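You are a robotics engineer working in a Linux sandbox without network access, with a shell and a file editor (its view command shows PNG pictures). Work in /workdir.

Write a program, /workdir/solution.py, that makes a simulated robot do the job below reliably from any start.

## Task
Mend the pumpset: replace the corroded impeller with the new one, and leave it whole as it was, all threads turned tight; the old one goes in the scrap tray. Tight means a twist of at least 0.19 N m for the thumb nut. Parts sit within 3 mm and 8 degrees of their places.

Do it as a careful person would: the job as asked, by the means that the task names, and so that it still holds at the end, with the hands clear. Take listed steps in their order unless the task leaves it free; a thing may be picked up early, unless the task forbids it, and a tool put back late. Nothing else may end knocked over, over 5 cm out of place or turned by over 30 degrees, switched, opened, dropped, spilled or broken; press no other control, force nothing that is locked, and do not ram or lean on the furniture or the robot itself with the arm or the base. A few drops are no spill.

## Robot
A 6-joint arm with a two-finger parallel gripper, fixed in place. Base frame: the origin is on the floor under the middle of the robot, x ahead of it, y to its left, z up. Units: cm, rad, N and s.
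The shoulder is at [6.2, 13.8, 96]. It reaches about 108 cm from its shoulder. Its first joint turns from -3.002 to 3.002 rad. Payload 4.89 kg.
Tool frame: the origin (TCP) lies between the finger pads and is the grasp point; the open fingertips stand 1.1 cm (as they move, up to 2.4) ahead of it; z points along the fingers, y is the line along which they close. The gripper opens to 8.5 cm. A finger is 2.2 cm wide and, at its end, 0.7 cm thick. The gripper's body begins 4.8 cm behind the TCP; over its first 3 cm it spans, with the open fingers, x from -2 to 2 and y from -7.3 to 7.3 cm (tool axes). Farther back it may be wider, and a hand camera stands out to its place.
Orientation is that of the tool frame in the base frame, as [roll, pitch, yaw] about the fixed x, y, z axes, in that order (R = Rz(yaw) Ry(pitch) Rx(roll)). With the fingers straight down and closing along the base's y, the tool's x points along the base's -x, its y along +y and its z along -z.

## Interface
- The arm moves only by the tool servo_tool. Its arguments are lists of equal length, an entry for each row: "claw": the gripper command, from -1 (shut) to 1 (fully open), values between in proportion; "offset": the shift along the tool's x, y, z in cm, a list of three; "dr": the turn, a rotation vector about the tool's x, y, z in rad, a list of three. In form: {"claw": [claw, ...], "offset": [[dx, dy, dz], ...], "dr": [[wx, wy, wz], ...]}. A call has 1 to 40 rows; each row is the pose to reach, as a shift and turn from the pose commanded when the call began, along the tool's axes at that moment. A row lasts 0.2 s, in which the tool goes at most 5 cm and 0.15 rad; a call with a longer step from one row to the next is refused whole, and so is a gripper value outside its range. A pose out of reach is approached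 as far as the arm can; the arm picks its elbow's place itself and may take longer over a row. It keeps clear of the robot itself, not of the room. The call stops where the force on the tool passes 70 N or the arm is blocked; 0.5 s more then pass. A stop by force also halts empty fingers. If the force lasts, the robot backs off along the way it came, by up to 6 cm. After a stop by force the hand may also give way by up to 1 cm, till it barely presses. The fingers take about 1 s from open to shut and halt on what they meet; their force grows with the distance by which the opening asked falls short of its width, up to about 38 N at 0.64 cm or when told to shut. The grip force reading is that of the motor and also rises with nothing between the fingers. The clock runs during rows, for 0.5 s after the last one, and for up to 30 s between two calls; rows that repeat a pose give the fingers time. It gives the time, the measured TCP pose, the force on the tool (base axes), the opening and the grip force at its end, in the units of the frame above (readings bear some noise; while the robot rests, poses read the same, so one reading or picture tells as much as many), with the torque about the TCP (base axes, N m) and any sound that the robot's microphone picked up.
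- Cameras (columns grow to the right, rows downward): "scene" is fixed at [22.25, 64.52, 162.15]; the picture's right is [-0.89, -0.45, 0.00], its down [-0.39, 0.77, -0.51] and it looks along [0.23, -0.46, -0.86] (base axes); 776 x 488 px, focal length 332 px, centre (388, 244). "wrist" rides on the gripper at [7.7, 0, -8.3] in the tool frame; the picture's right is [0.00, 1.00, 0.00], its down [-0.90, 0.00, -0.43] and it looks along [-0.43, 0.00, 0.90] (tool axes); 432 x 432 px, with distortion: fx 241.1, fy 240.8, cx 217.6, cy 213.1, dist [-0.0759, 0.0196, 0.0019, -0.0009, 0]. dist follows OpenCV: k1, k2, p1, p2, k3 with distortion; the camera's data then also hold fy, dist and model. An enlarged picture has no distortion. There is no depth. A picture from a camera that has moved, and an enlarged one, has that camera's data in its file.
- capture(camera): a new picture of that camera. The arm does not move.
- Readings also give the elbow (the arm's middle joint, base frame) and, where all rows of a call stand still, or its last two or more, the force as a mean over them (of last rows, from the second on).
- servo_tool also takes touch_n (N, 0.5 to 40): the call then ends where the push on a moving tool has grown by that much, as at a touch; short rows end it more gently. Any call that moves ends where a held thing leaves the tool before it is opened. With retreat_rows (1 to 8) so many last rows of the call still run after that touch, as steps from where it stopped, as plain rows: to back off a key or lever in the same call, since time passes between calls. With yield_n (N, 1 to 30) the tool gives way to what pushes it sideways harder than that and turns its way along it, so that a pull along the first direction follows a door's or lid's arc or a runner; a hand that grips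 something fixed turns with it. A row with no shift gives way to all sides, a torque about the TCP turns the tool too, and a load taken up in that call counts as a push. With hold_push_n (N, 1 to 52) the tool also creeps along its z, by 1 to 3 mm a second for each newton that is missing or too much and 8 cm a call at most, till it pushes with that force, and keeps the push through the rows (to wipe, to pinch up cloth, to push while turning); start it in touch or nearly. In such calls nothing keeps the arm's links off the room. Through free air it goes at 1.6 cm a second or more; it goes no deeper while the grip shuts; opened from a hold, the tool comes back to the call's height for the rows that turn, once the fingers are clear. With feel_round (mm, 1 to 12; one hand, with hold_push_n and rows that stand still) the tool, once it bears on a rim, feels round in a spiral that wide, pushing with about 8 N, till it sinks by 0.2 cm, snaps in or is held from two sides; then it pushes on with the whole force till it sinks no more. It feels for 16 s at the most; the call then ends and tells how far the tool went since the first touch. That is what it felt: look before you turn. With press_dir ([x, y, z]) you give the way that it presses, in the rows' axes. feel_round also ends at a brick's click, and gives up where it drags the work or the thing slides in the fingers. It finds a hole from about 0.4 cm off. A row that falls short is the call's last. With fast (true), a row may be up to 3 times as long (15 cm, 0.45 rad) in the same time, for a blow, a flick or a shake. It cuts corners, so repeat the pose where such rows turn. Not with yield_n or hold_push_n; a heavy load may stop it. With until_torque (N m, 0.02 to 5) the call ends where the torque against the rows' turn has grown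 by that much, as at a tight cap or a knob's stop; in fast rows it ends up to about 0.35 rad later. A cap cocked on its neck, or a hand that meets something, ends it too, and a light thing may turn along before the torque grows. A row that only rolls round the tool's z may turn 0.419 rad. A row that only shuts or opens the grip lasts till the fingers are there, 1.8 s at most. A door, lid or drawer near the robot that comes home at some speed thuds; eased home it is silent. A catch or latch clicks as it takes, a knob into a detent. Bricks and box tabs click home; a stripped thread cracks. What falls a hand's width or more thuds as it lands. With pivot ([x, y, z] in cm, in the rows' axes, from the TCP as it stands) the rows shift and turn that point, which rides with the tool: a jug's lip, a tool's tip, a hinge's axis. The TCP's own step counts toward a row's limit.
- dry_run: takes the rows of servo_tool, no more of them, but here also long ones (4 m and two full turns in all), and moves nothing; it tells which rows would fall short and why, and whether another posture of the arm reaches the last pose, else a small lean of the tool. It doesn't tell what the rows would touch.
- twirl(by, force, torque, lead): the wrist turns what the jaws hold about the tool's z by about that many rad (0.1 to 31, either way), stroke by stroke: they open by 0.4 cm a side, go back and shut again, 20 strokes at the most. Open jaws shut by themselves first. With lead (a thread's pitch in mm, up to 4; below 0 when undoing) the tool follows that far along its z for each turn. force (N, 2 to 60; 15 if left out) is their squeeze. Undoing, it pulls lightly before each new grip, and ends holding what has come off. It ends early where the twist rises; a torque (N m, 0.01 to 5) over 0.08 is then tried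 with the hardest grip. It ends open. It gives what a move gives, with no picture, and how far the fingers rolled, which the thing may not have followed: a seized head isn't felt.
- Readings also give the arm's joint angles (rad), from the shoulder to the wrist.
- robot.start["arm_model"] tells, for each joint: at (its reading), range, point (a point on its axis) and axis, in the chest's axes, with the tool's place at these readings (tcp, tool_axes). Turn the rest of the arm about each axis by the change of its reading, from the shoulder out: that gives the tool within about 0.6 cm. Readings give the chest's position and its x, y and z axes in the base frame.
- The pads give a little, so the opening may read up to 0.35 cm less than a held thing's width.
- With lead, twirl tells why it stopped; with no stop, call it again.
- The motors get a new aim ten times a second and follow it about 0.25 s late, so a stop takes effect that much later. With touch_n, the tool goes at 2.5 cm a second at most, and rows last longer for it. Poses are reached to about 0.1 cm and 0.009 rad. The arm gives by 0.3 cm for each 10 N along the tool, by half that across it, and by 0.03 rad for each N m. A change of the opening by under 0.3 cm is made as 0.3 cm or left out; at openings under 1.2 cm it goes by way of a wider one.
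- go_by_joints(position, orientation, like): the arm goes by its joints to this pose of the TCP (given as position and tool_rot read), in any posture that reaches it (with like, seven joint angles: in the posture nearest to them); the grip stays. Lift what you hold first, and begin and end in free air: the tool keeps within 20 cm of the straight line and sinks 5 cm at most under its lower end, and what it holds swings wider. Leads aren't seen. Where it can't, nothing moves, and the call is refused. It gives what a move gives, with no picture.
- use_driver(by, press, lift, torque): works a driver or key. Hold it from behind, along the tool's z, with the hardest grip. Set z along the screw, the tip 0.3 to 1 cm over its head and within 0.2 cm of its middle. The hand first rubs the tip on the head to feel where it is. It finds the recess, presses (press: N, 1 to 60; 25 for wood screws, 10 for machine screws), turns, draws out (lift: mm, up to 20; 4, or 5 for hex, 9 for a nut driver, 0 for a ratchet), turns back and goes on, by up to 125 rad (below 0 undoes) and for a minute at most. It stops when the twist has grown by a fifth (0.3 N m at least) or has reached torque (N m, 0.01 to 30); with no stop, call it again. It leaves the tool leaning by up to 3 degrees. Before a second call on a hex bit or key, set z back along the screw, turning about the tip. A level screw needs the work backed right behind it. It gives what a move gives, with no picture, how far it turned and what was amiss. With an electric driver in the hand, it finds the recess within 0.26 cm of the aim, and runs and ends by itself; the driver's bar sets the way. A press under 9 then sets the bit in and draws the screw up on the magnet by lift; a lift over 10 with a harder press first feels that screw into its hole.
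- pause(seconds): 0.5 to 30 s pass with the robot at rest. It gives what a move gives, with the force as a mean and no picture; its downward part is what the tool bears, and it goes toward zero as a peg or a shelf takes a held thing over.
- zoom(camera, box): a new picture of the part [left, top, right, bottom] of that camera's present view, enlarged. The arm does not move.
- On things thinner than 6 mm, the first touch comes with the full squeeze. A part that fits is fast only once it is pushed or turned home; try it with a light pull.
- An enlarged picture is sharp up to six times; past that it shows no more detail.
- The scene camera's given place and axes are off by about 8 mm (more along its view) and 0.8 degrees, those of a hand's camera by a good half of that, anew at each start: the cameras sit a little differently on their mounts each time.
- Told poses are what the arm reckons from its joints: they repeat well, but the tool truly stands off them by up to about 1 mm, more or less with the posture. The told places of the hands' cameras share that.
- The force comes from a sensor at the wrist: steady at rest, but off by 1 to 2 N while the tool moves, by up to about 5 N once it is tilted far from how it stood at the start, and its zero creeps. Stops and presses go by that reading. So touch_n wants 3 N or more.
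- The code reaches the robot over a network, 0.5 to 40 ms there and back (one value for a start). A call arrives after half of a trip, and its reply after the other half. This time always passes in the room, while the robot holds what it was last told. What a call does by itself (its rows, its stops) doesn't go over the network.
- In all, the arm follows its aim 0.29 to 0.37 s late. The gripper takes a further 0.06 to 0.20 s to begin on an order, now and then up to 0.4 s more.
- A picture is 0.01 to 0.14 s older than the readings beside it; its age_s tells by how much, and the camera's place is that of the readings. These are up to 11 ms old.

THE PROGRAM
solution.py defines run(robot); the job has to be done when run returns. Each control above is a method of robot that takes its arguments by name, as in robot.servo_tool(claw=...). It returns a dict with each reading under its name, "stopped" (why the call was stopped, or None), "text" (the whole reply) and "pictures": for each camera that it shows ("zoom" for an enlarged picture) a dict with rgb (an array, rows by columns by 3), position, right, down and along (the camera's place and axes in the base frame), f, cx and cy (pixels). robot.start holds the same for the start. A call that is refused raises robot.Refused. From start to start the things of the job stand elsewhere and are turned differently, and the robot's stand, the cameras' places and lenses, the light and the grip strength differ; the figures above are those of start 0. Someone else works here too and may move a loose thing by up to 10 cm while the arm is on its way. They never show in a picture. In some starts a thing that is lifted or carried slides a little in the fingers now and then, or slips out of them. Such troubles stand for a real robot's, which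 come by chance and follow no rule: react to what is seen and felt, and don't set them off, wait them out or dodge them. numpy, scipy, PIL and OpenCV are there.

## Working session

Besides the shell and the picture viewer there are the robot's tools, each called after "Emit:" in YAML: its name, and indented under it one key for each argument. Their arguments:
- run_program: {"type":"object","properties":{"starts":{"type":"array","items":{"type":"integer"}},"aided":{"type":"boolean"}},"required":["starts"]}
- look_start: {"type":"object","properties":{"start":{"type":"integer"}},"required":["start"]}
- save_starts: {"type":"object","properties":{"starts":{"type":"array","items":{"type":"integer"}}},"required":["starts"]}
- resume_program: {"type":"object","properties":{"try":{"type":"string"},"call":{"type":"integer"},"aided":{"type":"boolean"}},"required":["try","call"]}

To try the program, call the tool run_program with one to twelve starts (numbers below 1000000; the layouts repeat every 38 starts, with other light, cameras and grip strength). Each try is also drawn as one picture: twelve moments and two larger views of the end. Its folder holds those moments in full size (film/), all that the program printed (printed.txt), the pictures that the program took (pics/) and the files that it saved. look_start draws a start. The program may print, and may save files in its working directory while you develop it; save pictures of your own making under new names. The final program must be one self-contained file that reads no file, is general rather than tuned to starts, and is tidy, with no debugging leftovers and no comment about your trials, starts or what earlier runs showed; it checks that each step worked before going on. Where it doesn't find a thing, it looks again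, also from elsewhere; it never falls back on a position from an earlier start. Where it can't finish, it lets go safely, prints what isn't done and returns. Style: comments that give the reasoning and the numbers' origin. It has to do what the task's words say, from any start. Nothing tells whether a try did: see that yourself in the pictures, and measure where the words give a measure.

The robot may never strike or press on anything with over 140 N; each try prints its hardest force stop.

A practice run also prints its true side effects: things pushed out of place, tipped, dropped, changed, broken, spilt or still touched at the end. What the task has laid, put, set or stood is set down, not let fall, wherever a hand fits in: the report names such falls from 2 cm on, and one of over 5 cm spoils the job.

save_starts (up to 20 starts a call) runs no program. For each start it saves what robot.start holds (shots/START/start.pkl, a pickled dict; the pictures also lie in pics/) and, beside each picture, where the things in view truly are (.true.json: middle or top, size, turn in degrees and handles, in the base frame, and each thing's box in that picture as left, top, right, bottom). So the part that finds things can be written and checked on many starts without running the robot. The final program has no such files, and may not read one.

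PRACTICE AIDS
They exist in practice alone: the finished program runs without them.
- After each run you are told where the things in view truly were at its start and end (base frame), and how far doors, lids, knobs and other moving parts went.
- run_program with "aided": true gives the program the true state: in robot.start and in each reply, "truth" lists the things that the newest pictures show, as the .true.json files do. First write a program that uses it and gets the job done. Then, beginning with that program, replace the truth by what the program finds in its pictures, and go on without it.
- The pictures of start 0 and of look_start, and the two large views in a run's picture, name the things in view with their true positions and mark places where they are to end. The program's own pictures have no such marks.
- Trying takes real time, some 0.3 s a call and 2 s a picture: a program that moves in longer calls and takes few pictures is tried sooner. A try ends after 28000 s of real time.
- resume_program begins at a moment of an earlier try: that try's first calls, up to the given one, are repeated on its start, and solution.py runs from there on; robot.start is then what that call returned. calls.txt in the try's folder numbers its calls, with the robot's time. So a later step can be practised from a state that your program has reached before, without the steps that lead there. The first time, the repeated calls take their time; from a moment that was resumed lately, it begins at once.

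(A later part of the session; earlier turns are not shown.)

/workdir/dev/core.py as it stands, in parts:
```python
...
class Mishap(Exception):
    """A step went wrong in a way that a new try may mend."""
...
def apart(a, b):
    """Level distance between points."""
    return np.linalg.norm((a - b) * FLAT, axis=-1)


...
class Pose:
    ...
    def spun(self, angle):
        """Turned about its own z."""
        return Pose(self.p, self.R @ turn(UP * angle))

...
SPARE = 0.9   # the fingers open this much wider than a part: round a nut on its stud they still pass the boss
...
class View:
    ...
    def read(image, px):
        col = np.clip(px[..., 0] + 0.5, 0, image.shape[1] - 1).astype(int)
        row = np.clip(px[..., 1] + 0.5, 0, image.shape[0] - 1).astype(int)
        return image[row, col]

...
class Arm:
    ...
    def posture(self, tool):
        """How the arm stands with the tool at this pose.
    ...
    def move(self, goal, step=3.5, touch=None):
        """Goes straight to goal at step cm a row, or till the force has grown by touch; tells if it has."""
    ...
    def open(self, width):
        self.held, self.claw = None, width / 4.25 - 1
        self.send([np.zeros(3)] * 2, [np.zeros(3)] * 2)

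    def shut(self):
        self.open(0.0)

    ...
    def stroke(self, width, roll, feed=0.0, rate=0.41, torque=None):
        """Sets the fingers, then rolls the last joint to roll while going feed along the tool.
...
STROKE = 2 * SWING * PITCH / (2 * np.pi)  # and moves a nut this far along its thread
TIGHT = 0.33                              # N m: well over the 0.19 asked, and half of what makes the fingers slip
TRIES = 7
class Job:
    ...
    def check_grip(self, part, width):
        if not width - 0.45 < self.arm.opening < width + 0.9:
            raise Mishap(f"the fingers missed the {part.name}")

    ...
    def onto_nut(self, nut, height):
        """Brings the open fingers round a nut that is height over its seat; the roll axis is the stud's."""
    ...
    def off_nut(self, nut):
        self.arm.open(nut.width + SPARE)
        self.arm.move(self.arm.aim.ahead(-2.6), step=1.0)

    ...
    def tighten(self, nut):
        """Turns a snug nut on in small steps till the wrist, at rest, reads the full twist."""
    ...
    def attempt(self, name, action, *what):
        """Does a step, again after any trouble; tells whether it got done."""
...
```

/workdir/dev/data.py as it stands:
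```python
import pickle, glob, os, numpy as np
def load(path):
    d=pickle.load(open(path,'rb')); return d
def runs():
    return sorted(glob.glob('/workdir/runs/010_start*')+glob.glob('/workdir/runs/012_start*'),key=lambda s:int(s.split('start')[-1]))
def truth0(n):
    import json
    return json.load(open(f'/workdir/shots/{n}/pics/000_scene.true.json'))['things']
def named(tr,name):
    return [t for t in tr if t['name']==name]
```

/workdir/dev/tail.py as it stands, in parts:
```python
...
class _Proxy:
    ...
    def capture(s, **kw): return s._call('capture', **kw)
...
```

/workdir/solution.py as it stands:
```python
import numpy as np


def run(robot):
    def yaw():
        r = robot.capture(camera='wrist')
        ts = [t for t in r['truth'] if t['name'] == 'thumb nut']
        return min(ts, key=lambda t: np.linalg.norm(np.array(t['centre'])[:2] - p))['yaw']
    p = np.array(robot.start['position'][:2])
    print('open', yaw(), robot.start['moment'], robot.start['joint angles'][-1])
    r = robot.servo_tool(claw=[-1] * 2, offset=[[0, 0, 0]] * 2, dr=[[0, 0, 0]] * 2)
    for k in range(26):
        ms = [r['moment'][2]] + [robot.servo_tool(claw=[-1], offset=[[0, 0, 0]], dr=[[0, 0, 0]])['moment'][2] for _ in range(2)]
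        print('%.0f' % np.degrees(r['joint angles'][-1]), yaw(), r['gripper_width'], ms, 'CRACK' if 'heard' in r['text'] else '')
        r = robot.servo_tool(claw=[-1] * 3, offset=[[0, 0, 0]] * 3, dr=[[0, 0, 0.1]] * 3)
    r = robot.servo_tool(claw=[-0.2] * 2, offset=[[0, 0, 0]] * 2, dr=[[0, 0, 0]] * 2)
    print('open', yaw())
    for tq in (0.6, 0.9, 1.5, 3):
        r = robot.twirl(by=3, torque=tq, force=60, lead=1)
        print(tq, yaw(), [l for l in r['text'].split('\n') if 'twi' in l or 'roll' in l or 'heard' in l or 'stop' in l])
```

```bash
cd /workdir && sed -n 900,1400p dev/core.py
```

```text
        sight = view.camera().p - pose.p
        part.pose = pose.moved(sight / sight[2] * max(0.0, self.bench - pose(part.hull)[:, 2].min()))
        return True

    def track(self, part):
        """Measures a part that lies about as it is believed to; tells whether it does."""
        view = self.look(part.pose(MIDDLE), 1.15 * part.radius + 1.4)
        return self.believe(part, view, [part.pose.moved(shift) for shift in grid(0.35, 0.35)])

    def spot(self, part, view):
        """Seeks a part, however it lies, in what the hand camera sees now; tells whether it is found."""
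        inside, around = disc(part.radius), circle(part.radius + 1.0)
        template = [(inside, part.colour, 0.6), (around, part.colour, -0.6), (inside, "wood", -0.8),
                    (around, "wood", 0.8)]
        places = view.camera().p * FLAT + UP * self.bench + MIDDLE + grid(45, 0.3 + part.radius / 12)
        places = places[np.abs(apart(places, self.arm.shoulder) - 64) < 36]  # as far as the hand gets
        plain = view.without([self.pump(hull(solids, 0.3)) for solids in (PUMP, BASE)] + self.twins(part))
        leads = [(score, pose.p - MIDDLE, 1.0 + 0.2 * part.radius)
                 for score, pose in plain.spots(template, places, least=0.45, count=6)]
        # On the pump, round its foot and in the tray, colours tell little.
        nooks = [(self.pump(UP * z), 5.5 + 0.6 * part.radius) for z in (PLATE_TOP, -1)]
        nooks += [(point, 4.5) for point in self.pump(circle(7.5, -FLANGE, 6))]
        nooks += [(self.tray.p, 6.0)] if self.tray else []
        leads += [(0.8, point, reach) for point, reach in nooks
                  if view.read(view.seen, view.project(point)) and apart(point, view.camera().p) < 35]
        near = (part.pose or self.pump).p
        for _, point, reach in sorted(leads, key=lambda lead: apart(lead[1], near) / 60 - lead[0]):
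            close = self.look(point + MIDDLE, 1.15 * part.radius + reach).without(self.twins(part))
            if self.believe(part, close, rough_poses(part, close, point, reach)):
                return True
        return False

    def find(self, part):
        """Finds a part wherever it is now, and returns a whole picture of its surroundings."""
        for count, view in enumerate(self.look_around(part.pose)):
            as_believed = count == 0 and self.track(part)
            if as_believed and not self.retry:
                return view
            if as_believed or self.spot(part, view):
                # A second look, from elsewhere, has to agree; the pump mustn't hide it from all of them.
                first, side = self.arm.aim.p, np.copysign(12, self.pump.inv()(part.pose.p)[1])
                shifts = np.array([(0, 0, 0), (0, side, 0), (12, 0, 0), (0, -side, 0)])
                for point in Pose(part.pose.p, self.pump.R)(shifts):
                    if apart(point, first) > 6:
                        view = self.overview(point, 30)
                        if self.track(part):
                            return view
        raise Mishap(f"the {part.name} is nowhere to be seen")

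    def spot_tray(self, view):
        """Seeks the red scrap tray in a whole picture, by its rim, as it may hold something; tells if it is found."""
        border = np.array([p for p in grid(1, 0.25) if np.abs(p).max() == 1])
        template = [(border * (TRAY - 0.6), "red", 1.0), (border * (TRAY + 1.2), "red", -1.0)]
        places = view.camera().p * FLAT + UP * (self.bench + TRAY_RIM) + grid(40, 1.5)
        blob = [(np.vstack([circle(4.5), circle(5.2)]), "red", 1.0), (circle(10.5), "red", -1.0)]
        for _, rough in view.spots(blob, places, least=0.25, count=3):
            for _, pose in view.spots(template, rough.p + grid(3.2, 0.4), np.arange(0, np.pi, np.pi / 18), 0.65, 1):
                self.tray = pose.at(self.bench + TRAY_FLOOR)
                return True
        return False

    def inspect(self):
        """Measures how the held part sits in the fingers, along which it may have slid; tells if that worked."""
        part, tool = self.arm.held, self.arm.pose
        view = self.look(part.pose(MIDDLE), 1.15 * part.radius + 1.2)
        slid = [part.pose.moved(tool.R[:, 2] * by) for by in (0, 0.3, 0.6, 0.9, 1.2, -0.3, -0.6)]
        support, pose = best_fit(part.shape, slid, view, [0.12, 0.12, 0.5, 0.02, 0.02, 0.05])
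        if support > SURE:
            part.pose, part.grip = pose, tool.inv() @ pose
        return support > SURE

    def height(self, part):
        """Looks from just over a part's seat how high over it the part lies; inf if it lies askew or elsewhere."""
        if self.arm.held or apart(part.pose.p, part.seat.p) > 2:
            return np.inf
        seat = part.stands(part.seat)[0]
        for roll in (0.0, 1.4, -1.4):
            self.go_over(self.arm.raised(self.arm.down(seat.p, roll), seat.p[2] + 7.5))
            view = self.look(seat(MIDDLE), 1.15 * part.radius + 1.2)
            support, pose = best_fit(part.shape, [seat.moved(UP * z) for z in np.arange(0, 2.1, 0.3)], view,
                                     [0.05, 0.05, 1.0, 0.03, 0.03, 0.05])
            if support > SURE and apart(pose.p, seat.p) < 0.25 and pose.lean < 0.08:
                part.pose = pose
                return pose.p[2] - seat.p[2]
        return np.inf

    # ------------------------------------------------------------------ finding the pump

    def find_pump(self):
        """Finds the pump roughly: a blue disc, and from the hand also its three black nuts."""
        plate = [(disc(5.8, PLATE_TOP), "blue", 1.0), (circle(8.0, PLATE_TOP), "blue", -0.7)]
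        whole = plate + [(np.vstack([disc(1.1, 2.6) + stud for stud in STUDS]), "black", 1.0)]
        places = self.arm.shoulder * FLAT + UP * (self.bench + FLANGE) + grid(100, 1.0)
        places = places[np.abs(apart(places, self.arm.shoulder) - 65) < 35]
        scene = View(self.robot.start["pictures"]["scene"], np.zeros(6))
        stations = [pose.p for _, pose in scene.spots(plate, places, least=0.2, count=3)]
        # Should the scene camera not show it, sweep the hand camera round the robot's front.
        stations += [self.arm.shoulder + turn(UP * a) @ [62, 0, 0] for a in (0.0, 0.7, 1.4, 2.1, -0.7, -1.4)]
        for point in stations:
            for _, rough in self.overview(point, 37).spots(plate, places, least=0.35, count=2):
                view = self.overview(rough.p, 32)
                for _, pose in view.spots(whole, rough.p + grid(3.5, 0.25), np.arange(0, 2.09, 0.07), 0.9, 1):
                    view = self.look(pose.p, 8.5)
                    support, pose = fit(CLOSED_PUMP, pose, [view], [1, 1, 1.5, 0, 0, 0.1], reach=0.7)
                    if support > 0.5:  # lower than SURE, as the camera isn't calibrated yet
                        return pose
        raise Mishap("the pump is nowhere to be seen")

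    def measure_pump(self):
        """Measures the pump to a fraction of a millimetre, and with it the hand camera's true mount.

        Seen with the hand at three rolls, an error in the mount goes round with the hand while the pump
        stays put, so the two can be told apart. Only their heights can't; a touch on the boss gives that."""
        self.mount[:] = 0
        self.arm.open(8.5)
        rough = self.find_pump()
        views, seeming = [self.look(rough.p, 8.5)], []
        for roll in (2.09, -2.09, 0.0):
            self.travel(self.arm.raised(self.arm.down(rough.p, roll), rough.p[2] + 10))
            views.append(self.look(rough.p, 8.5))
            seeming.append(max((fit(CLOSED_PUMP, rough.moved(s), views[-1:], [1, 1, 1, 0, 0, 0.05], reach=0.6)
                                for s in grid(1.4, 0.7)), key=lambda result: result[0])[1])
        middle = np.mean([pose.p for pose in seeming], 0)
        self.arm.shut()
        self.arm.move(self.arm.down(middle + UP * (BOSS_TOP + tip_length(0) + 2.8)))
        if not self.arm.move(self.arm.aim.moved(-UP * 5.4), step=0.15, touch=4):
            raise Mishap("the cover's boss isn't where it was seen")
        pump = Pose(middle, seeming[-1].R).at(self.arm.pose.p[2] - tip_length(0) - BOSS_TOP)
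        self.arm.move(self.arm.aim.moved(UP * 2))
        self.mount[:3] = views[-1].told.R.T @ (pump.p - seeming[-1].p)
        support, pump = fit(CLOSED_PUMP, pump, views, [0.5, 0.5, 0, 0, 0, 0.05], [0.5] * 3 + [0.01] * 3, reach=0.6)
        if support < SURE:
            raise Mishap("the pump can't be measured")
        # The studs look alike every third of a turn; the two ports tell the back from the front.
        ports = np.array([(x, y, -0.5) for x in (-6.8, -7.5) for y in (-2.2, -1.5, 1.5, 2.2)])
        pump = max(self.cover.stands(pump), key=lambda pose: sum(view.share("blue", pose(ports)) for view in views))
        self.pump, self.bench = pump, pump.p[2] - FLANGE
        self.cover.pose = self.cover.seat = pump
        for nut, stud in zip(self.nuts, STUDS):
            nut.pose = nut.seat = pump @ Pose(stud + UP * PLATE_TOP)

    def survey(self):
        """Maps the bare bench, and makes sure of the spare and the tray before anything is taken apart."""
        self.arm.open(8.5)
        views = []
        for view in self.look_around():
            views.append(view)
            found = [self.new.pose or self.spot(self.new, view), self.tray or self.spot_tray(view)]
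            if all(found) and len(views) >= 2:
                self.overviews = views
                return
        raise Mishap("the scrap tray is nowhere to be seen" if self.new.pose else "there is no new impeller to be seen")

    # ------------------------------------------------------------------ picking and placing

    def reach_in(self, part, tool):
        """From just behind a grasp, feels its way forward to it."""
        self.arm.settle(tool.ahead(-2.6))
        if self.arm.move(tool, step=0.4, touch=6):
            raise Mishap(f"the fingers met something on the way to the {part.name}")

    def check_grip(self, part, width):
        if not width - 0.45 < self.arm.opening < width + 0.9:
            raise Mishap(f"the fingers missed the {part.name}")

    def take(self, part):
        """Finds a part wherever it lies, grips it and lifts it clear; nothing to do if it is in hand."""
        if self.arm.held is part:
            return
        self.arm.open(8.5)
        views = [self.find(part)]
        planned, doubt = self.choose(part, part.grasps(), views)
        if doubt > 0.5:  # something is near: see it from both sides
            views += [self.overview(part.pose.p, 31, side) for side in (1.8, -1.8)]
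            planned, _ = self.choose(part, part.grasps(), views + self.overviews)
        self.failed.append(planned.tool)
        self.arm.open(planned.opening)
        self.travel(stand_off(planned.tool))
        # It may have been moved meanwhile, and from here it shows best.
        if not self.track(part):
            raise Mishap(f"the {part.name} is no longer where it was")
        way = min(part.grasps(), key=lambda w: np.linalg.norm(w.tool.R - planned.tool.R) + abs(w.width - planned.width))
        self.reach_in(part, way.tool)
        self.arm.shut()
        self.check_grip(part, way.width)
        part.pose = way.pose
        self.arm.hold(part, way.width)
        self.lift(part)
        self.failed.pop()

    def lift(self, part):
        """Draws the held part clear: straight up off the pump, elsewhere back the way the hand came."""
        aim, on_pump = self.arm.aim, part.bottom() > self.pump.p[2] - 4
        goal = aim.moved(UP * 2.6) if on_pump else aim.ahead(-2.6 - 6 * aim.lean)
        if self.arm.move(goal, step=0.25, touch=part.pull):  # slowly, for the sake of the studs and the shaft
            self.arm.open(part.bite + SPARE)
            raise Mishap(f"the {part.name} is stuck")
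        out = (part.pose(MIDDLE) - self.pump.p) * FLAT
        under = 9.3 + part.radius - np.linalg.norm(out)  # the ports and the terminal box overhang
        if under > 0 and not on_pump:
            self.arm.move(self.arm.aim.moved(unit(out) * under), touch=10)

    def release(self):
        self.arm.open(self.arm.held.bite + SPARE)
        self.arm.move(self.arm.aim.ahead(-2.6 - 6 * self.arm.aim.lean), step=1.0)

    def set_down(self, part, point):
        """Lowers the held part till it stands on the surface at point, and only then lets go."""
        way, _ = self.choose(part, part.releases(self.arm.aim, point), self.overviews)
        self.failed.append(way.tool)
        self.travel(way.tool.moved(UP * 3.8))  # over any loose thing, also if the part has slid
        touched = self.arm.move(way.tool.moved(-UP * 1.5), step=0.2, touch=4)
        slack = 0.4 if self.inspect() and way.tool.lean < 0.5 else 1.6
        if not touched or abs(part.bottom() - point[2]) > slack:
            raise Mishap(f"the {part.name} didn't come down on a bare surface")
        self.failed.pop()
        self.release()

    def free_place(self, part):
        """A patch of bare bench, with room for the fingers, as near as may be to the pump's front."""
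        front = self.pump(np.array([17, 0, -FLANGE]))
        places = front + grid(28, 1.0)
        # The gripper's body has to clear the pump, too.
        room = np.min([self.room(places, self.overviews), apart(places, self.pump.p) - 12,
                       *[apart(places, tool.p) + 2 for tool in self.failed],
                       *[gaps(pose.inv()(places + UP), solids) for pose, solids in self.things()]], 0)
        good = (room > max(part.radius + 2.5, 5.0)) & (np.abs(apart(places, self.arm.shoulder) - 60) < 24)
        if not good.any():
            raise Mishap(f"there is no free place for the {part.name}")
        return places[good][apart(places[good], front).argmin()]

    def park(self, part):
        self.take(part)
        try:
            self.set_down(part, self.free_place(part))
        except Mishap:
            if self.arm.held:  # the bench isn't as it was mapped
                self.back_off()
                self.overviews = [view for _, view in zip(range(2), self.look_around())]
            raise

    def fetch(self, part):
        """Takes a part so that it hangs straight by its knob; till then it is set down, more upright each time."""
        for _ in range(5):
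            self.take(part)
            if part.bite == part.width and self.inspect() and -part.grip.R[2, 2] > np.cos(0.08):
                return
            self.park(part)
        raise Mishap(f"the {part.name} can't be taken straight")

    def tool_for(self, part, pose):
        """The tool pose that puts the held part at pose, turning it as little as the arm allows."""
        for stand in part.stands(pose):
            tool = stand @ part.grip.inv()
            if self.arm.reaches(tool) and self.clearance([tool], part.width + SPARE, part) > -0.3:
                return tool
        raise Mishap(f"the hand can't bring the {part.name} to its place")

    def insert(self, part, catch, rest):
        """Threads the held part onto its stud or shaft.

        catch and rest are the heights over its seat at which it would ride on the tip, and at which it comes
        to rest when it is on. If it rides, it is tried again a little to each side."""
        self.travel(self.tool_for(part, part.seat).moved(UP * (catch + 1.5)))
        for nudge in [np.zeros(3), np.zeros(3), *circle(0.15, 0, 6)]:
            if not self.inspect():
                break
            tool = self.tool_for(part, part.seat.moved(nudge))
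            self.arm.settle(tool.moved(UP * (catch + 0.4)))
            self.arm.move(tool.moved(UP * (rest - 0.6)), step=0.12, touch=5)
            if self.inspect() and part.pose.p[2] < part.seat.p[2] + catch - 0.3:
                return
            self.arm.move(self.arm.aim.at(tool.p[2] + catch + 1.0), step=0.4)
        raise Mishap(f"the {part.name} doesn't go on")

    def press(self, part, force):
        """Pushes the held part down to its seat, lets go and looks whether it is there.

        The aim lies lower by what the arm gives, 0.3 for 10 N, and by what the knob may slide in the pads."""
        self.arm.move(self.arm.aim.moved(-UP * (part.pose.p[2] - part.seat.p[2] + 0.3 + 0.06 * force)), 0.1, force)
        self.release()
        if self.height(part) > 0.2:
            raise Mishap(f"the {part.name} isn't home")

    # ------------------------------------------------------------------ the nuts

    def onto_nut(self, nut, height):
        """Brings the open fingers round a nut that is height over its seat; the roll axis is the stud's."""
        tool = self.arm.down(nut.seat.p + UP * (height + 0.55 + tip_length(nut.width)))
        x, y, _ = tool.inv()(self.pump.p)
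        tool = tool.spun(wrap(2 * np.arctan2(y, x)) / 2)  # so that no finger has to come down beside the boss
        self.arm.open(nut.width + SPARE)
        self.go_over(tool.ahead(-2.6))
        self.reach_in(nut, tool)

    def off_nut(self, nut):
        self.arm.open(nut.width + SPARE)
        self.arm.move(self.arm.aim.ahead(-2.6), step=1.0)

    def undo(self, nut, height):
        """Unscrews a nut stroke by stroke, rising with its thread, till a light pull lifts it."""
        self.onto_nut(nut, height)
        for risen in height + STROKE * np.arange(1, 15):
            self.arm.stroke(nut.width + SPARE, SWING)
            self.arm.stroke(0.0, -SWING, -STROKE)
            self.check_grip(nut, nut.width)
            if risen > THREAD:
                here, nut.pose = self.arm.aim, nut.seat.moved(UP * min(risen, THREAD + 0.1))
                self.arm.hold(nut, nut.width)
                if not self.arm.move(here.moved(UP * 1.2), step=0.15, touch=6):
                    self.arm.stroke(0.0, 0.0)
                    return
                self.arm.held = None
                self.arm.move(here, step=0.3)
        raise Mishap("a nut doesn't come off")

    def run_down(self, nut, height):
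        """Screws a nut down its stud till it is snug."""
        self.onto_nut(nut, height)
        for left in height - STROKE * np.arange(12):
            self.arm.stroke(nut.width + SPARE, -SWING)
            # A stop comes 0.3 s late and the twist grows by 1 N m a radian, so the last turn goes slowly.
            snug = self.arm.stroke(0.0, SWING, np.clip(left, 0, STROKE), 0.41 if left > 1.8 * STROKE else 0.14, 0.1)
            self.check_grip(nut, nut.width)
            if snug:
                break
        self.off_nut(nut)

    def twist(self):
        """The twist that the tool exerts, clockwise from above; the sensor tells what comes back."""
        return self.arm.state["moment"][2]

    def tighten(self, nut):
        """Turns a snug nut on in small steps till the wrist, at rest, reads the full twist."""
        self.onto_nut(nut, 0.0)
        for _ in range(4):
            self.arm.stroke(nut.width + SPARE, -1.0)
            zero = self.twist()
            self.arm.shut()
            self.check_grip(nut, nut.width)
            while self.arm.posture(self.arm.aim).roll < 2.4:
                missing = TIGHT - (self.twist() - zero)
                if missing <= 0:
                    self.off_nut(nut)
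                    return
                self.arm.move(self.arm.aim.spun(min(0.7 * missing + 0.03, 0.25)))
        raise Mishap("a nut doesn't get tight")

    # ------------------------------------------------------------------ the steps

    def remove_nut(self, nut):
        height = self.height(nut)
        if height < THREAD + 0.3:
            self.undo(nut, height)
        self.park(nut)

    def measure_seat(self):
        """The old impeller shows where the new one has to sit, and how the shaft's square is turned."""
        old = self.old
        self.arm.open(8.5)
        for roll in (0.0, 1.5, -1.5):
            self.travel(self.arm.down(self.pump.p + UP * 6.5, roll))
            old.pose = self.pump.moved(-UP)  # it lies 1 below the flange
            if self.track(old) and apart(old.pose.p, self.pump.p) < 0.25:
                old.seat = self.new.seat = Pose(self.pump.at(old.pose.p[2]).p, old.pose.level().R)
                return
        raise Mishap("the old impeller can't be seen in the pump")

    def scrap_old(self):
        old = self.old
        self.fetch(old)
        if not any(map(self.spot_tray, self.look_around(self.tray))):
            raise Mishap("the scrap tray is nowhere to be seen")
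        # The tray's floor leaves 1.9 to spare all round; half of that is spent on an easier reach.
        self.set_down(old, self.tray.p + unit((self.arm.shoulder - self.tray.p) * FLAT))
        self.arm.open(8.5)
        self.spot_tray(self.find(old))
        if np.any(np.abs(self.tray.inv()(old.pose.p)) > TRAY + [-2.5, -2.5, 1.0]):
            raise Mishap("the old impeller isn't in the tray")

    def fit_new(self):
        self.fetch(self.new)
        self.insert(self.new, SHAFT_TOP, 1.0)
        self.press(self.new, 38)  # twice what the fit takes

    def fit_cover(self):
        self.fetch(self.cover)
        self.insert(self.cover, STUD_TOP, 0.0)
        self.press(self.cover, 12)

    def fit_nut(self, nut):
        """Sets a nut on its stud, unless it is there already, and runs it down."""
        height = self.height(nut)
        if height > THREAD + 0.3:
            self.fetch(nut)
            self.insert(nut, STUD_TOP - PLATE_TOP, THREAD)
            self.release()
            height = self.height(nut)
        if height > THREAD + 0.3:
            raise Mishap("a nut doesn't sit on its stud")
        self.run_down(nut, height)
        if self.height(nut) > 0.25:
            raise Mishap("a nut doesn't run down its thread")

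    def check_pump(self):
        self.arm.open(8.5)
        self.hover(self.pump.p, 28)
        support, pose = fit(CLOSED_PUMP, self.pump, [self.look(self.pump.p, 8.5)], [0.1, 0.1, 0.1, 0, 0, 0.02])
        if support < SURE or np.linalg.norm(pose.p - self.pump.p) > 0.25:
            raise Mishap("the pump doesn't look as it did")

    # ------------------------------------------------------------------ the whole

    def steps(self):
        nuts = list(enumerate(self.nuts, 1))
        return [("find the pump", self.measure_pump),
                ("find the new impeller and the scrap tray", self.survey),
                *[(f"take off nut {k}", self.remove_nut, nut) for k, nut in nuts],
                ("take off the cover", self.park, self.cover),
                ("measure the impeller's seat", self.measure_seat),
                ("put the old impeller in the scrap tray", self.scrap_old),
                ("press the new impeller home", self.fit_new),
                ("put the cover back", self.fit_cover),
                *[(f"run on nut {k}", self.fit_nut, nut) for k, nut in nuts],
                *[(f"tighten nut {k}", self.tighten, nut) for k, nut in nuts],
                ("check the closed pump", self.check_pump)]

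    def back_off(self):
        """After a mishap: lets go of anything not known to be held, and draws the hand back a little."""
        arm = self.arm
        if not arm.held and arm.claw == -1 and arm.opening > 0.3:
            arm.open(arm.opening + SPARE)
        if arm.aim.p[2] < self.bench + FLANGE + 6:
            arm.move(arm.aim.moved(UP * 3) if arm.held else arm.aim.ahead(-3 - 6 * arm.aim.lean), step=0.5, touch=30)

    def attempt(self, name, action, *what):
        """Does a step, again after any trouble; tells whether it got done."""
        self.failed = []
        for self.retry in range(TRIES):
            try:
                if self.retry:
                    self.back_off()
                action(*what)
                return True
            except (Mishap, self.robot.Refused, ArithmeticError, IndexError, ValueError, cv2.error) as trouble:
                print(f"{name}: {trouble}")
        return False

    def withdraw(self):
        """Sets down whatever is still held and takes the hand up out of the way."""
        self.back_off()
        if self.arm.held and self.retry < 3:
            self.park(self.arm.held)
        elif self.arm.held:  # with no good place for it, it is lowered till something bears it
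            self.hover(self.pump(np.array([20, 0, 0])), 12)
            self.arm.move(self.arm.aim.at(self.bench), step=0.3, touch=4)
            self.release()
        self.arm.move(self.arm.raised(self.arm.aim, self.bench + TALL + 6))


def run(robot):
    job = Job(robot)
    steps = job.steps()
    while steps and job.attempt(*steps[0]):
        steps.pop(0)
    job.attempt("withdraw", job.withdraw)
    print("Not done: " + "; ".join(step[0] for step in steps) if steps else "The pumpset is mended.")
```

Emit:
resume_program:
  try: "018_start17"
  call: 383
  aided: true

```text
start 17: the program ran to its end; ended at 1032 s after 116 calls; force stops 0; side effects: sparepump cover is still touched; picture: runs/026_start17/film.png
truly, at the start (base frame, cm): new impeller middle [37.4, 48.0, 75.2], turned 167.0 degrees; pump cover middle [55.5, 48.5, 91.4], turned -45.0 degrees; thumb nut middle [52.2, 45.1, 92.1], turned -45.0 degrees; thumb nut middle [60.0, 47.2, 92.1], turned -45.0 degrees; thumb nut middle [54.3, 53.0, 92.1], turned -45.0 degrees; scrap tray top [36.7, 67.9, 74.4], turned -45.0 degrees
truly, at the end (base frame, cm): pump cover middle [55.5, 48.5, 91.4], turned -45.0 degrees; thumb nut middle [52.2, 45.1, 92.1], turned 140.0 degrees; thumb nut middle [60.0, 47.2, 92.1], turned -173.0 degrees; thumb nut middle [54.3, 53.0, 92.1], turned 129.0 degrees; corroded impeller middle [36.5, 67.3, 75.6], turned -21.0 degrees; scrap tray top [36.7, 67.9, 74.4], turned -45.0 degrees; scrap tray middle [36.7, 67.9, 75.2], turned -45.0 degrees; leaflet middle [89.6, 53.3, 87.3], turned -53.0 degrees
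open -175.0 [-0.05, -0.04, 0.02] -0.998
-57 -175.0 2.56 [0.02, -0.07, -0.01] 
-52 -175.0 2.52 [0.11, -0.02, -0.1] 
-46 -175.0 2.48 [-0.05, -0.17, -0.15] 
-41 -175.0 2.4 [0.12, 0.12, -0.03] 
-35 -180.0 2.36 [0.24, 0.2, 0.17] 
-29 175.0 2.4 [0.34, 0.23, 0.07] 
-24 170.0 2.4 [0.49, 0.2, 0.08] 
-18 165.0 2.4 [0.4, 0.2, 0.39] 
-12 159.0 2.4 [0.51, 0.25, 0.28] 
-7 155.0 2.44 [0.69, 0.33, 0.3] 
-1 151.0 2.44 [0.58, 0.33, 0.4] 
5 150.0 2.52 [0.44, 0.38, 0.22] 
11 149.0 2.56 [0.44, 0.21, 0.25] 
16 149.0 2.56 [0.26, 0.27, 0.16] 
23 149.0 2.56 [0.12, 0.1, 0.03] 
28 149.0 2.56 [0.03, -0.08, -0.16] 
34 149.0 2.48 [0.02, -0.12, -0.14] 
39 149.0 2.4 [0.07, 0.02, -0.09] 
45 148.0 2.44 [0.61, 0.39, 0.34] 
50 147.0 2.48 [0.51, 0.35, 0.25] 
56 146.0 2.52 [0.39, 0.29, 0.22] 
62 146.0 2.56 [0.4, 0.14, 0.1] 
68 145.0 2.56 [0.26, 0.17, 0.11] 
74 145.0 2.56 [0.16, -0.01, -0.02] 
80 145.0 2.52 [0.03, -0.08, -0.1] 
86 146.0 2.44 [-0.09, -0.13, -0.16] 
open 145.0
0.6 145.0 ['fingers rolled: 0.0', 'stopped: the twist at the wrist rose to the torque asked for']
0.9 143.0 ['fingers rolled: 2.356', 'stopped: the twist at the wrist rose to the torque asked for']
1.5 141.0 ['fingers rolled: 3.002']
3 140.0 ['fingers rolled: 3.002']
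```

```bash
cd /workdir && cat dev/exp_torque.py; cat dev/build.sh; head -c 600 runs/018_start17/calls.txt; ls runs/018_start17; ls runs | tail -40 | tr '\n' ' '
```

```text
def run(robot):
    job = Job(robot)
    def yaw(nut):
        ts = [t for t in robot.capture(camera='wrist')['truth'] if t['name'] == 'thumb nut']
        return min(ts, key=lambda t: apart(np.array(t['centre']), nut.seat.p))['yaw'] if ts else None
    steps = job.steps(); snug = {}
    while steps and job.attempt(*steps[0]):
        s = steps.pop(0)
        if s[0].startswith('run on'): snug[id(s[2])] = yaw(s[2])
    print('left', [s[0] for s in steps])
    robot.pause(seconds=20)
    for k, nut in enumerate(job.nuts):
        job.onto_nut(nut, 0.0); out = [('snug', snug[id(nut)]), ('tight', yaw(nut))]
        for tq in (0.19, 0.25, 0.32, 0.42):
            r = robot.twirl(by=1.5, torque=tq, force=40, lead=1); out.append((tq, yaw(nut)))
            job.arm.state = r; job.arm.aim = job.arm.pose
        print(out); 
        if k == 0: print([l for l in r['text'].split('\n') if 'twi' in l or 'roll' in l])
        job.off_nut(nut)
#!/bin/sh
# build.sh debug [n] | clean
cd /workdir
if [ "$1" = clean ]; then cp dev/core.py solution.py; else cat dev/core.py dev/tail.py | sed "s/^INJECT = 0/INJECT = ${2:-0}/" > solution.py; fi
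python3 -c "import ast;ast.parse(open('/workdir/solution.py').read())" && wc -l solution.py
awk 'length>120{print "long line "FNR}' dev/core.py
1 1.2 s servo_tool
2 4.5 s servo_tool
3 4.5 s capture
4 6.0 s servo_tool
5 6.0 s capture
6 6.4 s zoom
7 6.5 s zoom
8 10.6 s servo_tool
9 12.1 s servo_tool
10 12.1 s zoom
11 14.5 s servo_tool
12 19.2 s servo_tool
13 22.3 s servo_tool
14 23.8 s servo_tool
15 23.8 s zoom
16 26.4 s servo_tool
17 30.5 s servo_tool
18 32.0 s servo_tool
19 32.0 s zoom
20 35.4 s servo_tool
21 36.7 s servo_tool
22 41.6 s servo_tool
23 42.9 s servo_tool
24 45.4 s servo_tool
25 47.1 s servo_tool
26 49.6 s servo_tool
27 49.6 s capture
28 49.9 s zoom
29 53.8 s servo_tool
30 53.8 s capture
31 56.4 s servo_tool
32 56.4 s zoocalls.txt
film
film.png
log.txt
pics
printed.txt
solution.py
v003.pkl
v005.pkl
v006.pkl
v007.pkl
v010.pkl
v015.pkl
v019.pkl
v027.pkl
v028.pkl
v030.pkl
v032.pkl
v058.pkl
v063.pkl
v089.pkl
v094.pkl
v122.pkl
v128.pkl
v129.pkl
v132.pkl
v142.pkl
v148.pkl
v151.pkl
v152.pkl
v155.pkl
v161.pkl
v164.pkl
v168.pkl
v174.pkl
v175.pkl
v178.pkl
v179.pkl
v183.pkl
v189.pkl
v193.pkl
v197.pkl
v202.pkl
v205.pkl
v206.pkl
v210.pkl
v216.pkl
v220.pkl
v224.pkl
v229.pkl
v232.pkl
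v233.pkl
v237.pkl
v243.pkl
v247.pkl
v251.pkl
v255.pkl
v278.pkl
v281.pkl
v282.pkl
v286.pkl
v292.pkl
v296.pkl
v300.pkl
v304.pkl
v327.pkl
v330.pkl
v331.pkl
v335.pkl
v341.pkl
v345.pkl
v349.pkl
v353.pkl
v376.pkl
v417.pkl
018_start23 018_start26 018_start27 018_start28 018_start30 018_start31 018_start33 018_start34 018_start35 018_start37 019_start35 020_start35 021_start1 021_start15 021_start20 021_start29 021_start32 021_start6 022_start1 022_start10 022_start15 022_start2 022_start4 022_start5 022_start6 022_start7 023_start11 023_start12 023_start13 023_start14 023_start16 023_start18 023_start24 023_start4 024_start25 024_start3 025_start17 025_start30 025_start33 026_start17 
```

```bash
cd /workdir && cat dev/dbg.py | head -120; sed -n 380,395p runs/018_start17/calls.txt | cut -c1-220
```

```text
import sys; sys.path.insert(0,'/workdir/dev')
from data import *
from core import *
np.set_printoptions(precision=3,suppress=True,linewidth=200)
def toolpose(l): return Pose(l['position'],Rotation.from_euler('xyz',l['tool_rot']).as_matrix())
def mkview(path,mount=None,wood=None):
    d=load(path); v=View(d[0],mount if mount is not None else d[3].copy(),wood); v.hide_hand(toolpose(d[1]),d[1]['gripper_width']); v.rgb=d[0]['rgb'].astype(np.float32); v.name='/'.join(path.split('/')[-2:]); v.truth=d[2] if len(d)>2 else None; v.tool=toolpose(d[1]); return v
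def draw(view,shape=None,pose=None,k=1.5,dbg=None,text=''):
    im=view.rgb[...,::-1].copy(); im=255*(im/255)**0.7
    im[view.seen==0]=im[view.seen==0]*0.7+[50,0,50]
    im=cv2.resize(im.clip(0,255).astype(np.uint8),None,fx=k,fy=k,interpolation=cv2.INTER_CUBIC)
    P=lambda u:tuple(((u+0.5)*k*4-2).round().astype(int).tolist())
    if shape is not None:
        for u in shape.outline(view,pose)[1]: cv2.circle(im,P(u),4,(0,255,0),-1,cv2.LINE_AA,2)
    cv2.putText(im,getattr(view,'name','')[-30:]+' '+text,(4,14),0,0.45,(0,255,255),1)
    return im
def sheet(ims,cols,out='/workdir/dev/m.jpg'):
    ims=list(ims)
    while len(ims)%cols: ims.append(ims[0]*0)
    cv2.imwrite(out,np.vstack([np.hstack(ims[r*cols:(r+1)*cols]) for r in range(len(ims)//cols)]),[1,92])
def tpose(t):
    return Pose([t['centre'][0],t['centre'][1],t['foot_top_z'][0]]).spun(np.radians(t['yaw']))
def measure(rings, cases, solids, reach=0.08, iters=3):
    """rings: list of dict(r,z,side,at list); cases: list of (view,pose). Estimates r,z of each ring."""
    for g in rings:
        r,z=g['r'],g['z']
        for it in range(iters):
            A=[];b=[];st=[]
            for v,p in cases:
                for at in g.get('at',[(0,0)]):
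                    e=square(2*r,z) if g.get('sq') else ring(r,z,48,g.get('side',0),at)
                    sh=Shape([e],solids); pts,px,nm=sh.outline(v,p)
                    if len(pts)==0: continue
                    sc=v.scale(p.p); miss,s,seen=find_edges(v,px,nm,max(2,reach*sc))
                    idx=[np.argmin(np.linalg.norm(e[:,:3]-q,axis=1)) for q in pts]; out=e[idx,3:6]
                    jr=np.sum((v.project(p(pts+1e-3*out))-px)*nm,1)/1e-3/sc; jz=np.sum((v.project(p(pts+1e-3*UP))-px)*nm,1)/1e-3/sc
                    k=seen&(s>0.02); A.append(np.c_[jr,jz][k]); b.append(miss[k]/sc); st.append(s[seen])
            A=np.vstack(A); b=np.concatenate(b); x=np.zeros(2)
            for _ in range(10):
                w=1/(1+((b-A@x)/0.025)**2); x=np.linalg.solve(A.T*w@A+np.diag([1e-3,g.get('zw',1)]),A.T@(w*b))
            r+=x[0]; z+=x[1]
        res=b-A@x
        print(g.get('name',''),'r %.3f z %.3f'%(r,z),'mad %.3f'%np.median(np.abs(res)),'in %.2f'%np.mean(np.abs(res)<.045),'strength',np.percentile(np.concatenate(st),[10,50,90]),len(b))
def estrength(cases,e,solids):
    out=[]
    for v,p in cases:
        pts,px,nm=Shape([e],solids).outline(v,p)
        if len(px)==0: continue
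        g=lambda s:cv2.remap(v.log,*np.moveaxis((px+s*nm)[:,None],2,0).astype(np.float32),cv2.INTER_LINEAR)[:,0]
        k=v.read(v.seen,px)>0
        out.append(np.linalg.norm(g(.7)-g(-.7),axis=1)[k])
    return float(np.nan_to_num(np.mean(np.minimum(np.concatenate(out),.5)))) if out else 0
def peaks(cases,solids,rs,zs,thr=.08):
    for s in(NEAR,FAR):
        A=np.array([[estrength(cases,ring(r,z,72,s),solids) for r in rs] for z in zs]); pk=(A==ndimage.maximum_filter(A,5))&(A>thr)
        print(s,[(round(float(rs[j]),3),round(float(zs[i]),2),round(float(A[i,j]),2)) for i,j in zip(*np.nonzero(pk))])
380 851.5 s servo_tool
381 852.8 s servo_tool
382 855.3 s servo_tool
383 856.8 s servo_tool
384 858.5 s servo_tool
385 860.0 s servo_tool
386 861.5 s servo_tool
387 863.4 s servo_tool
388 865.1 s servo_tool
389 866.2 s servo_tool
390 867.5 s servo_tool
391 869.4 s servo_tool
392 870.7 s servo_tool
393 872.0 s servo_tool
394 873.3 s servo_tool
395 875.8 s servo_tool
```

```bash
cd /workdir && cat dev/tail.py; sed -n 383,392p runs/018_start17/log.txt | cut -c1-260
```

```text
# ======================= development only =======================
import sys as _sys, traceback as _tb, pickle as _pk, time as _time
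_real_run = run
_J = [None]
INJECT = 0
def _fmt(x):
    if isinstance(x, Pose): return 'P(%.2f %.2f %.2f y%.1f l%.1f)' % (*x.p, np.degrees(np.arctan2(x.R[1,0],x.R[0,0])), np.degrees(np.arccos(np.clip(x.R[2,2] if x.lean > 0.5 and False else abs(x.R[2,2]),-1,1))) * np.sign(x.R[2,2]))
    if isinstance(x, Part): return x.name
    if isinstance(x, View): return 'view'
    if isinstance(x, Way): return 'Way(%s w%.1f c%.2f roll %.2f skew %.0f)' % (_fmt(x.tool), x.width, x.cost, _J[0].arm.posture(x.tool).roll, np.degrees(np.arccos(np.clip(-x.tool.R[:,2] @ x.pose.R[:,2],-1,1))))
    if hasattr(x, '__next__'): return ''
    if isinstance(x, np.ndarray): return str(np.round(x, 2).tolist())
    if isinstance(x, (float, np.floating)): return '%.3f' % x
    if isinstance(x, (list, tuple)): return '[' + ' '.join(_fmt(y) for y in x[:6]) + ']'
    if callable(x): return ''
    return str(x)
class _Proxy:
    def __init__(s, robot, log):
        s._r = robot; s.start = robot.start; s.Refused = robot.Refused; s.n = 0; s.log = log; s.truth = {}; s.t = 0; s.drops = 0; s.rng = np.random.default_rng(int(robot.start['pictures']['scene']['rgb'].sum()) % 100000); s.last = robot.start
    def _call(s, name, **kw):
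        s.n += 1
        r = getattr(s._r, name)(**kw); s.t = r.get('t', s.t)
        if r.get('truth') is not None: s.truth = r['truth']
        if name == 'servo_tool':
            s.last = r
            ex = [x for x in r['text'].split('\n') if not x.startswith(('t:','position','tool_rot','contact_f','moment','gripper_w','grip_f','joint','elbow','chest','stopped','mean force'))]
            s.log('   #%d rows %d %s p %s F %s M %s w %s j6 %.2f %s %s' % (s.n, len(kw['claw']), {k:v for k,v in kw.items() if k not in ('claw','offset','dr')} or '', r['position'], r['contact_force'], r['moment'], r['gripper_width'], r['joint angles'][-1], (r['stopped'] or '')[:110], ex or ''))
        else:
            s.log('   #%d %s %s' % (s.n, name, kw.get('box', '')))
            _pk.dump((list(r['pictures'].values())[0], {k: v for k, v in s.last.items() if k != 'pictures'}, r.get('truth'), s.job.mount.copy()), open('v%03d.pkl' % s.n, 'wb'))
        return r
    def servo_tool(s, **kw):
        off = np.array(kw['offset']); part = s.job.arm.held
        if INJECT and part and s.drops < INJECT and 'touch_n' not in kw and len(off) >= 6 and np.linalg.norm(off[-1][:2]) > 6 and part.bite == part.width:
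            pts = s.job.arm.aim(off); d = apart(pts, s.job.pump.p); ks = [k for k in range(len(off) - 2) if 1 < d[k] < 11]
            if ks and s.rng.random() < 0.4:
                k = int(s.rng.choice(ks)); s.drops += 1; w = (part.bite + 0.6) / 4.25 - 1
                n = k + 1; kw = dict(claw=[-1] * n + [w] * 3 + [-1] * 3, offset=kw['offset'][:n] + [kw['offset'][k]] * 6, dr=kw['dr'][:n] + [kw['dr'][k]] * 6)
                s.log(' ! INJECT drop %s at r=%.1f' % (part.name, d[k]))
                r = dict(s._call('servo_tool', **kw)); r['stopped'] = 'injected'; return r
        return s._call('servo_tool', **kw)
    def capture(s, **kw): return s._call('capture', **kw)
    def zoom(s, **kw): return s._call('zoom', **kw)
    def pause(s, **kw): return s._call('pause', **kw)
def run(robot):
    f = open('log.txt', 'w')
    def log(m): f.write('%6.1f %s\n' % (px.t, m)); f.flush()
    px = _Proxy(robot, log)
    names = {'cover': 'pump cover'}
    def truth(part):
        ts = [t for t in px.truth if t['name'] == names.get(part.name, part.name)]
        if not ts or part.pose is None: return ''
        t = min(ts, key=lambda t: np.linalg.norm(np.array(t['centre']) - part.pose(UP * 1.2)))
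        return ' | est %s true c%s y%s t%s err %s' % (_fmt(part.pose), t['centre'], t['yaw'], t['tilt'], _fmt(part.pose(UP * 1.2) - t['centre']))
    def wrapm(cls, name):
        fn = getattr(cls, name)
        def w(self, *a, **k):
            px.job = _J[0] = self
            held = self.arm.held
            if name != 'transit': log('> %s %s' % (name, _fmt(a)))
            try: r = fn(self, *a, **k)
            except Exception as e:
                log('! %s %r' % (name, e))
                if name in STEPS: log('   TRUTH ' + str([(t['name'], t.get('centre'), t.get('tilt')) for t in px.truth]))
                raise
            part = next((x for x in a if isinstance(x, Part)), held)
            if name == 'transit':
                log('   # transit %.1f %s' % (r, held.name if held else '')); return r
            log('< %s %s%s%s' % (name, _fmt(r) if r is not None else '', truth(part) if part else '', ' grip ' + _fmt(part.grip) if name == 'inspect' else ''))
            if name == 'measure_pump': log('   pump %s mount %s' % (_fmt(self.pump), np.round(self.mount, 4)) + truth(self.cover))
            return r
        setattr(cls, name, w)
    STEPS = 'measure_pump survey remove_nut measure_seat scrap_old fit_new fit_cover fit_nut tighten check_pump withdraw'.split()
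    for n in STEPS + 'find_pump track spot find spot_tray inspect height choose reach_in take lift fetch set_down free_place park insert press undo run_down back_off transit'.split():
        if hasattr(Job, n): wrapm(Job, n)
    g = globals(); bf = g['best_fit']
    def best_fit_logged(*a, **k):
        r = bf(*a, **k); log('     fit %s' % _fmt(r)); return r
    g['best_fit'] = best_fit_logged
    try: _real_run(px)
    except Exception:
        log(_tb.format_exc()); print(_tb.format_exc()[-600:])
    finally: f.close()
 431.5 < inspect True | est P(37.35 48.01 76.57 y76.6 l0.2) true c[37.3, 48.0, 77.8] y167.0 t0 err [0.05, 0.02, -0.03] grip P(-0.01 0.05 3.47 y148.7 l-0.2)
 431.5 < fetch  | est P(37.35 48.01 76.57 y76.6 l0.2) true c[37.3, 48.0, 77.8] y167.0 t0 err [0.05, 0.02, -0.03]
 431.5 > insert [new impeller 2.000 1.000]
 431.5    # transit 97.2 new impeller
 433.8    #190 rows 7  p [37.37, 47.99, 97.19] F [-0.3, 0.0, -2.1] M [0.0, -0.04, 0.01] w 2.16 j6 -0.04  
 436.1    #191 rows 8  p [55.4, 48.45, 97.24] F [-0.6, 0.2, -1.7] M [-0.03, -0.08, 0.01] w 2.16 j6 0.34  
 437.4    #192 rows 3  p [55.44, 48.5, 96.25] F [0.2, 0.2, -1.7] M [-0.02, 0.03, 0.02] w 2.16 j6 0.34  
 437.4 > inspect []
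 437.4    #193 zoom [137, 172, 307, 342]
 437.4      fit [0.999 P(55.39 48.58 92.77 y45.4 l0.4)]
```

```bash
cd /workdir && for r in 018_start17 018_start23 018_start30 025_start33 024_start3; do echo $r; awk '/> tighten/{f=1} f' runs/$r/log.txt | grep -E '#[0-9]+ rows|tighten' | sed -E 's/.*#([0-9]+) rows ([0-9]+).* M \[[^,]*, [^,]*, ([^]]*)\] w ([0-9.]+) j6 ([-0-9.]+).*/\3(\4,\5)/' | tr '\n' ' ' | sed 's/ *[0-9.]* < tighten[^>]*> tighten \[thumb nut\]/\n/g' | cut -c1-420; echo; done
```

```text
018_start17
 846.0 > tighten [thumb nut] 0.0(3.36,-0.03) 0.0(3.36,-0.04) 0.02(3.36,-0.04) 0.02(3.36,-0.04) 0.02(3.36,-0.01) 0.01(3.36,-0.01) 0.02(3.36,-1.00) -0.06(2.56,-1.00) -0.07(2.44,-0.75) 0.42(2.4,-0.52) 0.01(3.36,-0.51) 0.0(3.36,-0.50)
 0.0(3.36,-0.50) 0.01(3.36,-0.50) 0.01(3.36,-0.01) 0.01(3.36,-0.01) 0.01(3.36,-0.01) 0.02(3.36,-0.00) 0.01(3.36,-0.00) -0.02(3.36,-1.00) -0.02(2.56,-1.00) 0.13(2.4,-0.76) 0.33(2.36,-0.61) 0.02(3.36,-0.60) 0.0(3.36,-0.60)
 0.0(3.36,-0.60) 0.0(3.36,-0.60) 0.01(3.36,-0.00) 0.02(3.36,-0.01) 0.02(3.36,-0.01) 0.02(3.36,-0.01) 0.01(3.36,-0.01) 0.01(3.36,-1.01) -0.02(2.52,-1.01) 0.39(2.52,-0.77) 0.01(3.4,-0.76) 0.0(3.4,-0.76)  903.5 < tighten  | est P(54.28 53.04 90.89 y44.8 l0.2) true c[54.3, 53.0, 92.1] y115.0 t0 err [-0.03, 0.04, -0.01] 0.0(8.52,-0.76) 0.0(8.52,-0.76) 0.01(8.52,-0.01) 0.0(8.52,-0.01) 

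018_start23
 883.1 > tighten [thumb nut] 0.0(3.4,-0.01) 0.0(3.4,-0.02) 0.0(3.4,-0.02) 0.01(3.4,-0.02) 0.02(3.4,-0.01) 0.03(3.4,-0.01) 0.03(3.44,-1.01) 0.03(2.48,-1.01) 0.11(2.48,-0.77) 0.41(2.48,-0.56) 0.03(3.44,-0.56) 0.01(3.44,-0.56)
 0.01(3.44,-0.56) 0.0(3.44,-0.56) 0.02(3.44,-0.01) 0.03(3.44,-0.01) 0.03(3.44,-0.01) 0.02(3.44,-0.01) 0.03(3.44,-0.01) 0.04(3.44,-1.01) -0.04(2.52,-1.01) 0.12(2.39,-0.76) 0.22(2.39,-0.56) 0.31(2.39,-0.43) 0.38(2.39,-0.36) 0.03(3.36,-0.35) 0.03(3.4,-0.35)
 0.02(3.4,-0.35) 0.01(3.36,-0.35) 0.03(3.36,-0.01) 0.04(3.36,-0.01) 0.04(3.36,-0.01) 0.03(3.36,-0.00) 0.05(3.36,-0.00) 0.03(3.4,-1.00) -0.04(2.48,-1.00) 0.22(2.39,-0.76) 0.25(2.39,-0.63) 0.32(2.39,-0.53) 0.33(2.39,-0.47) 0.26(2.39,-0.41) 0.4(2.39,-0.32) 0.02(3.4,-0.31) 0.02(3.4,-0.31)  946.0 < tighten  | est P(61.34 53.03 90.81 y74.7 l0.3) true c[61.3, 53.0, 92.1] y76.0 t0 err [0.03, 0.03, -0.09] 0.02(8.53,-0.31) 0.0

018_start30
 848.9 > tighten [thumb nut] 0.0(3.4,-0.01) 0.01(3.4,-0.01) 0.0(3.4,-0.01) 0.0(3.4,-0.01) 0.01(3.4,-0.01) 0.01(3.4,-1.01) 0.09(2.48,-1.01) 0.12(2.48,-0.81) 0.22(2.48,-0.63) 0.36(2.48,-0.52) -0.01(3.43,-0.50) -0.01(3.43,-0.50)
 -0.01(3.43,-0.50) -0.01(3.43,-0.50) -0.01(3.43,-0.01) 0.01(3.43,-0.01) 0.01(3.43,-0.01) 0.0(3.43,-0.01) 0.0(3.43,-0.01) 0.01(3.43,-1.01) 0.13(2.45,-1.01) 0.23(2.45,-0.84) 0.33(2.45,-0.73) 0.33(2.45,-0.70) 0.26(2.45,-0.66) 0.27(2.45,-0.58) 0.28(2.45,-0.49) 0.44(2.48,-0.43) 0.01(3.43,-0.41) -0.01(3.43,-0.41)
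 -0.02(3.43,-0.41) -0.01(3.43,-0.41) 0.0(3.43,-0.01) 0.01(3.43,-0.01) 0.02(3.43,-0.01) 0.02(3.43,-0.01) -0.01(3.43,-0.01) 0.01(3.43,-1.00) 0.02(2.55,-1.00) 0.27(2.55,-0.77) 0.19(2.55,-0.68) 0.12(2.52,-0.55) 0.22(2.41,-0.36) 0.29(2.41,-0.25) 0.42(2.41,-0.19) 0.0(3.4,-0.18) -0.03(3.4,-0.18)  916.8 < tighten  | est P(57.74 63.48 90.91 y45.5 l0.3) true c[57.8, 63.6, 92.1] y120.0 t0 err [-0.05, -0.12, 0.01] -0.03(8.53,-0.

025_start33

024_start3
awk: fatal: cannot open file `runs/025_start33/log.txt' for reading: No such file or directory
awk: fatal: cannot open file `runs/024_start3/log.txt' for reading: No such file or directory
```

```bash
cd /workdir && python3 - <<'E'
p='dev/core.py'; s=open(p).read()
old=s[s.index('    def tighten(self, nut):'):s.index('    # ------------------------------------------------------------------ the steps')]
new='''    def tighten(self, nut):
        """Turns a snug nut on in small steps till the wrist, at rest, has read the full twist after four of them.

        The pads ride up and down the knob's flats, so a single reading may be 0.15 too high."""
        self.onto_nut(nut, 0.0)
        full = 0
        for _ in range(4):
            self.arm.stroke(nut.width + SPARE, -1.0)
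            zero = self.twist()
            self.arm.shut()
            self.check_grip(nut, nut.width)
            while self.arm.posture(self.arm.aim).roll < 2.4:
                self.arm.move(self.arm.aim.spun(0.1))
                full += self.twist() - zero > TIGHT
                if full == 4:
                    self.off_nut(nut)
                    return
        raise Mishap("a nut doesn't get tight")

'''
s=s.replace(old,new)
s=s.replace("TIGHT = 0.33                              # N m: well over the 0.19 asked, and half of what makes the fingers slip","TIGHT = 0.33                              # N m: well over the 0.19 asked; at about 0.5 the pads slip on the knob")
open(p,'w').write(s)
E
cat > dev/exp_torque.py <<'E'


def run(robot):
    job = Job(robot)
    def yaw(nut):
        ts = [t for t in robot.capture(camera='wrist')['truth'] if t['name'] == 'thumb nut']
        return min(ts, key=lambda t: apart(np.array(t['centre']), nut.seat.p))['yaw'] if ts else None
    tw = Job.twist; log = []
    def twist(self):
        log.append(tw(self)); 
        if 'crack' in self.arm.state['text']: print('CRACK')
        return log[-1]
    Job.twist = twist
    steps = job.steps(); snug = {}
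    while steps and job.attempt(*steps[0]):
        s = steps.pop(0)
        if s[0].startswith('run on'): snug[id(s[2])] = yaw(s[2])
        if s[0].startswith('tighten'):
            y = yaw(s[2]); print('past snug', None if None in (y, snug[id(s[2])]) else (snug[id(s[2])] - y) % 360, log); log.clear()
    print('left', [s[0] for s in steps])
    job.attempt("withdraw", job.withdraw)
E
cat dev/core.py dev/exp_torque.py > solution.py; grep -n "TIGHT" dev/core.py
```

```text
747:TIGHT = 0.33                              # N m: well over the 0.19 asked; at about 0.5 the pads slip on the knob
1245:                full += self.twist() - zero > TIGHT
```

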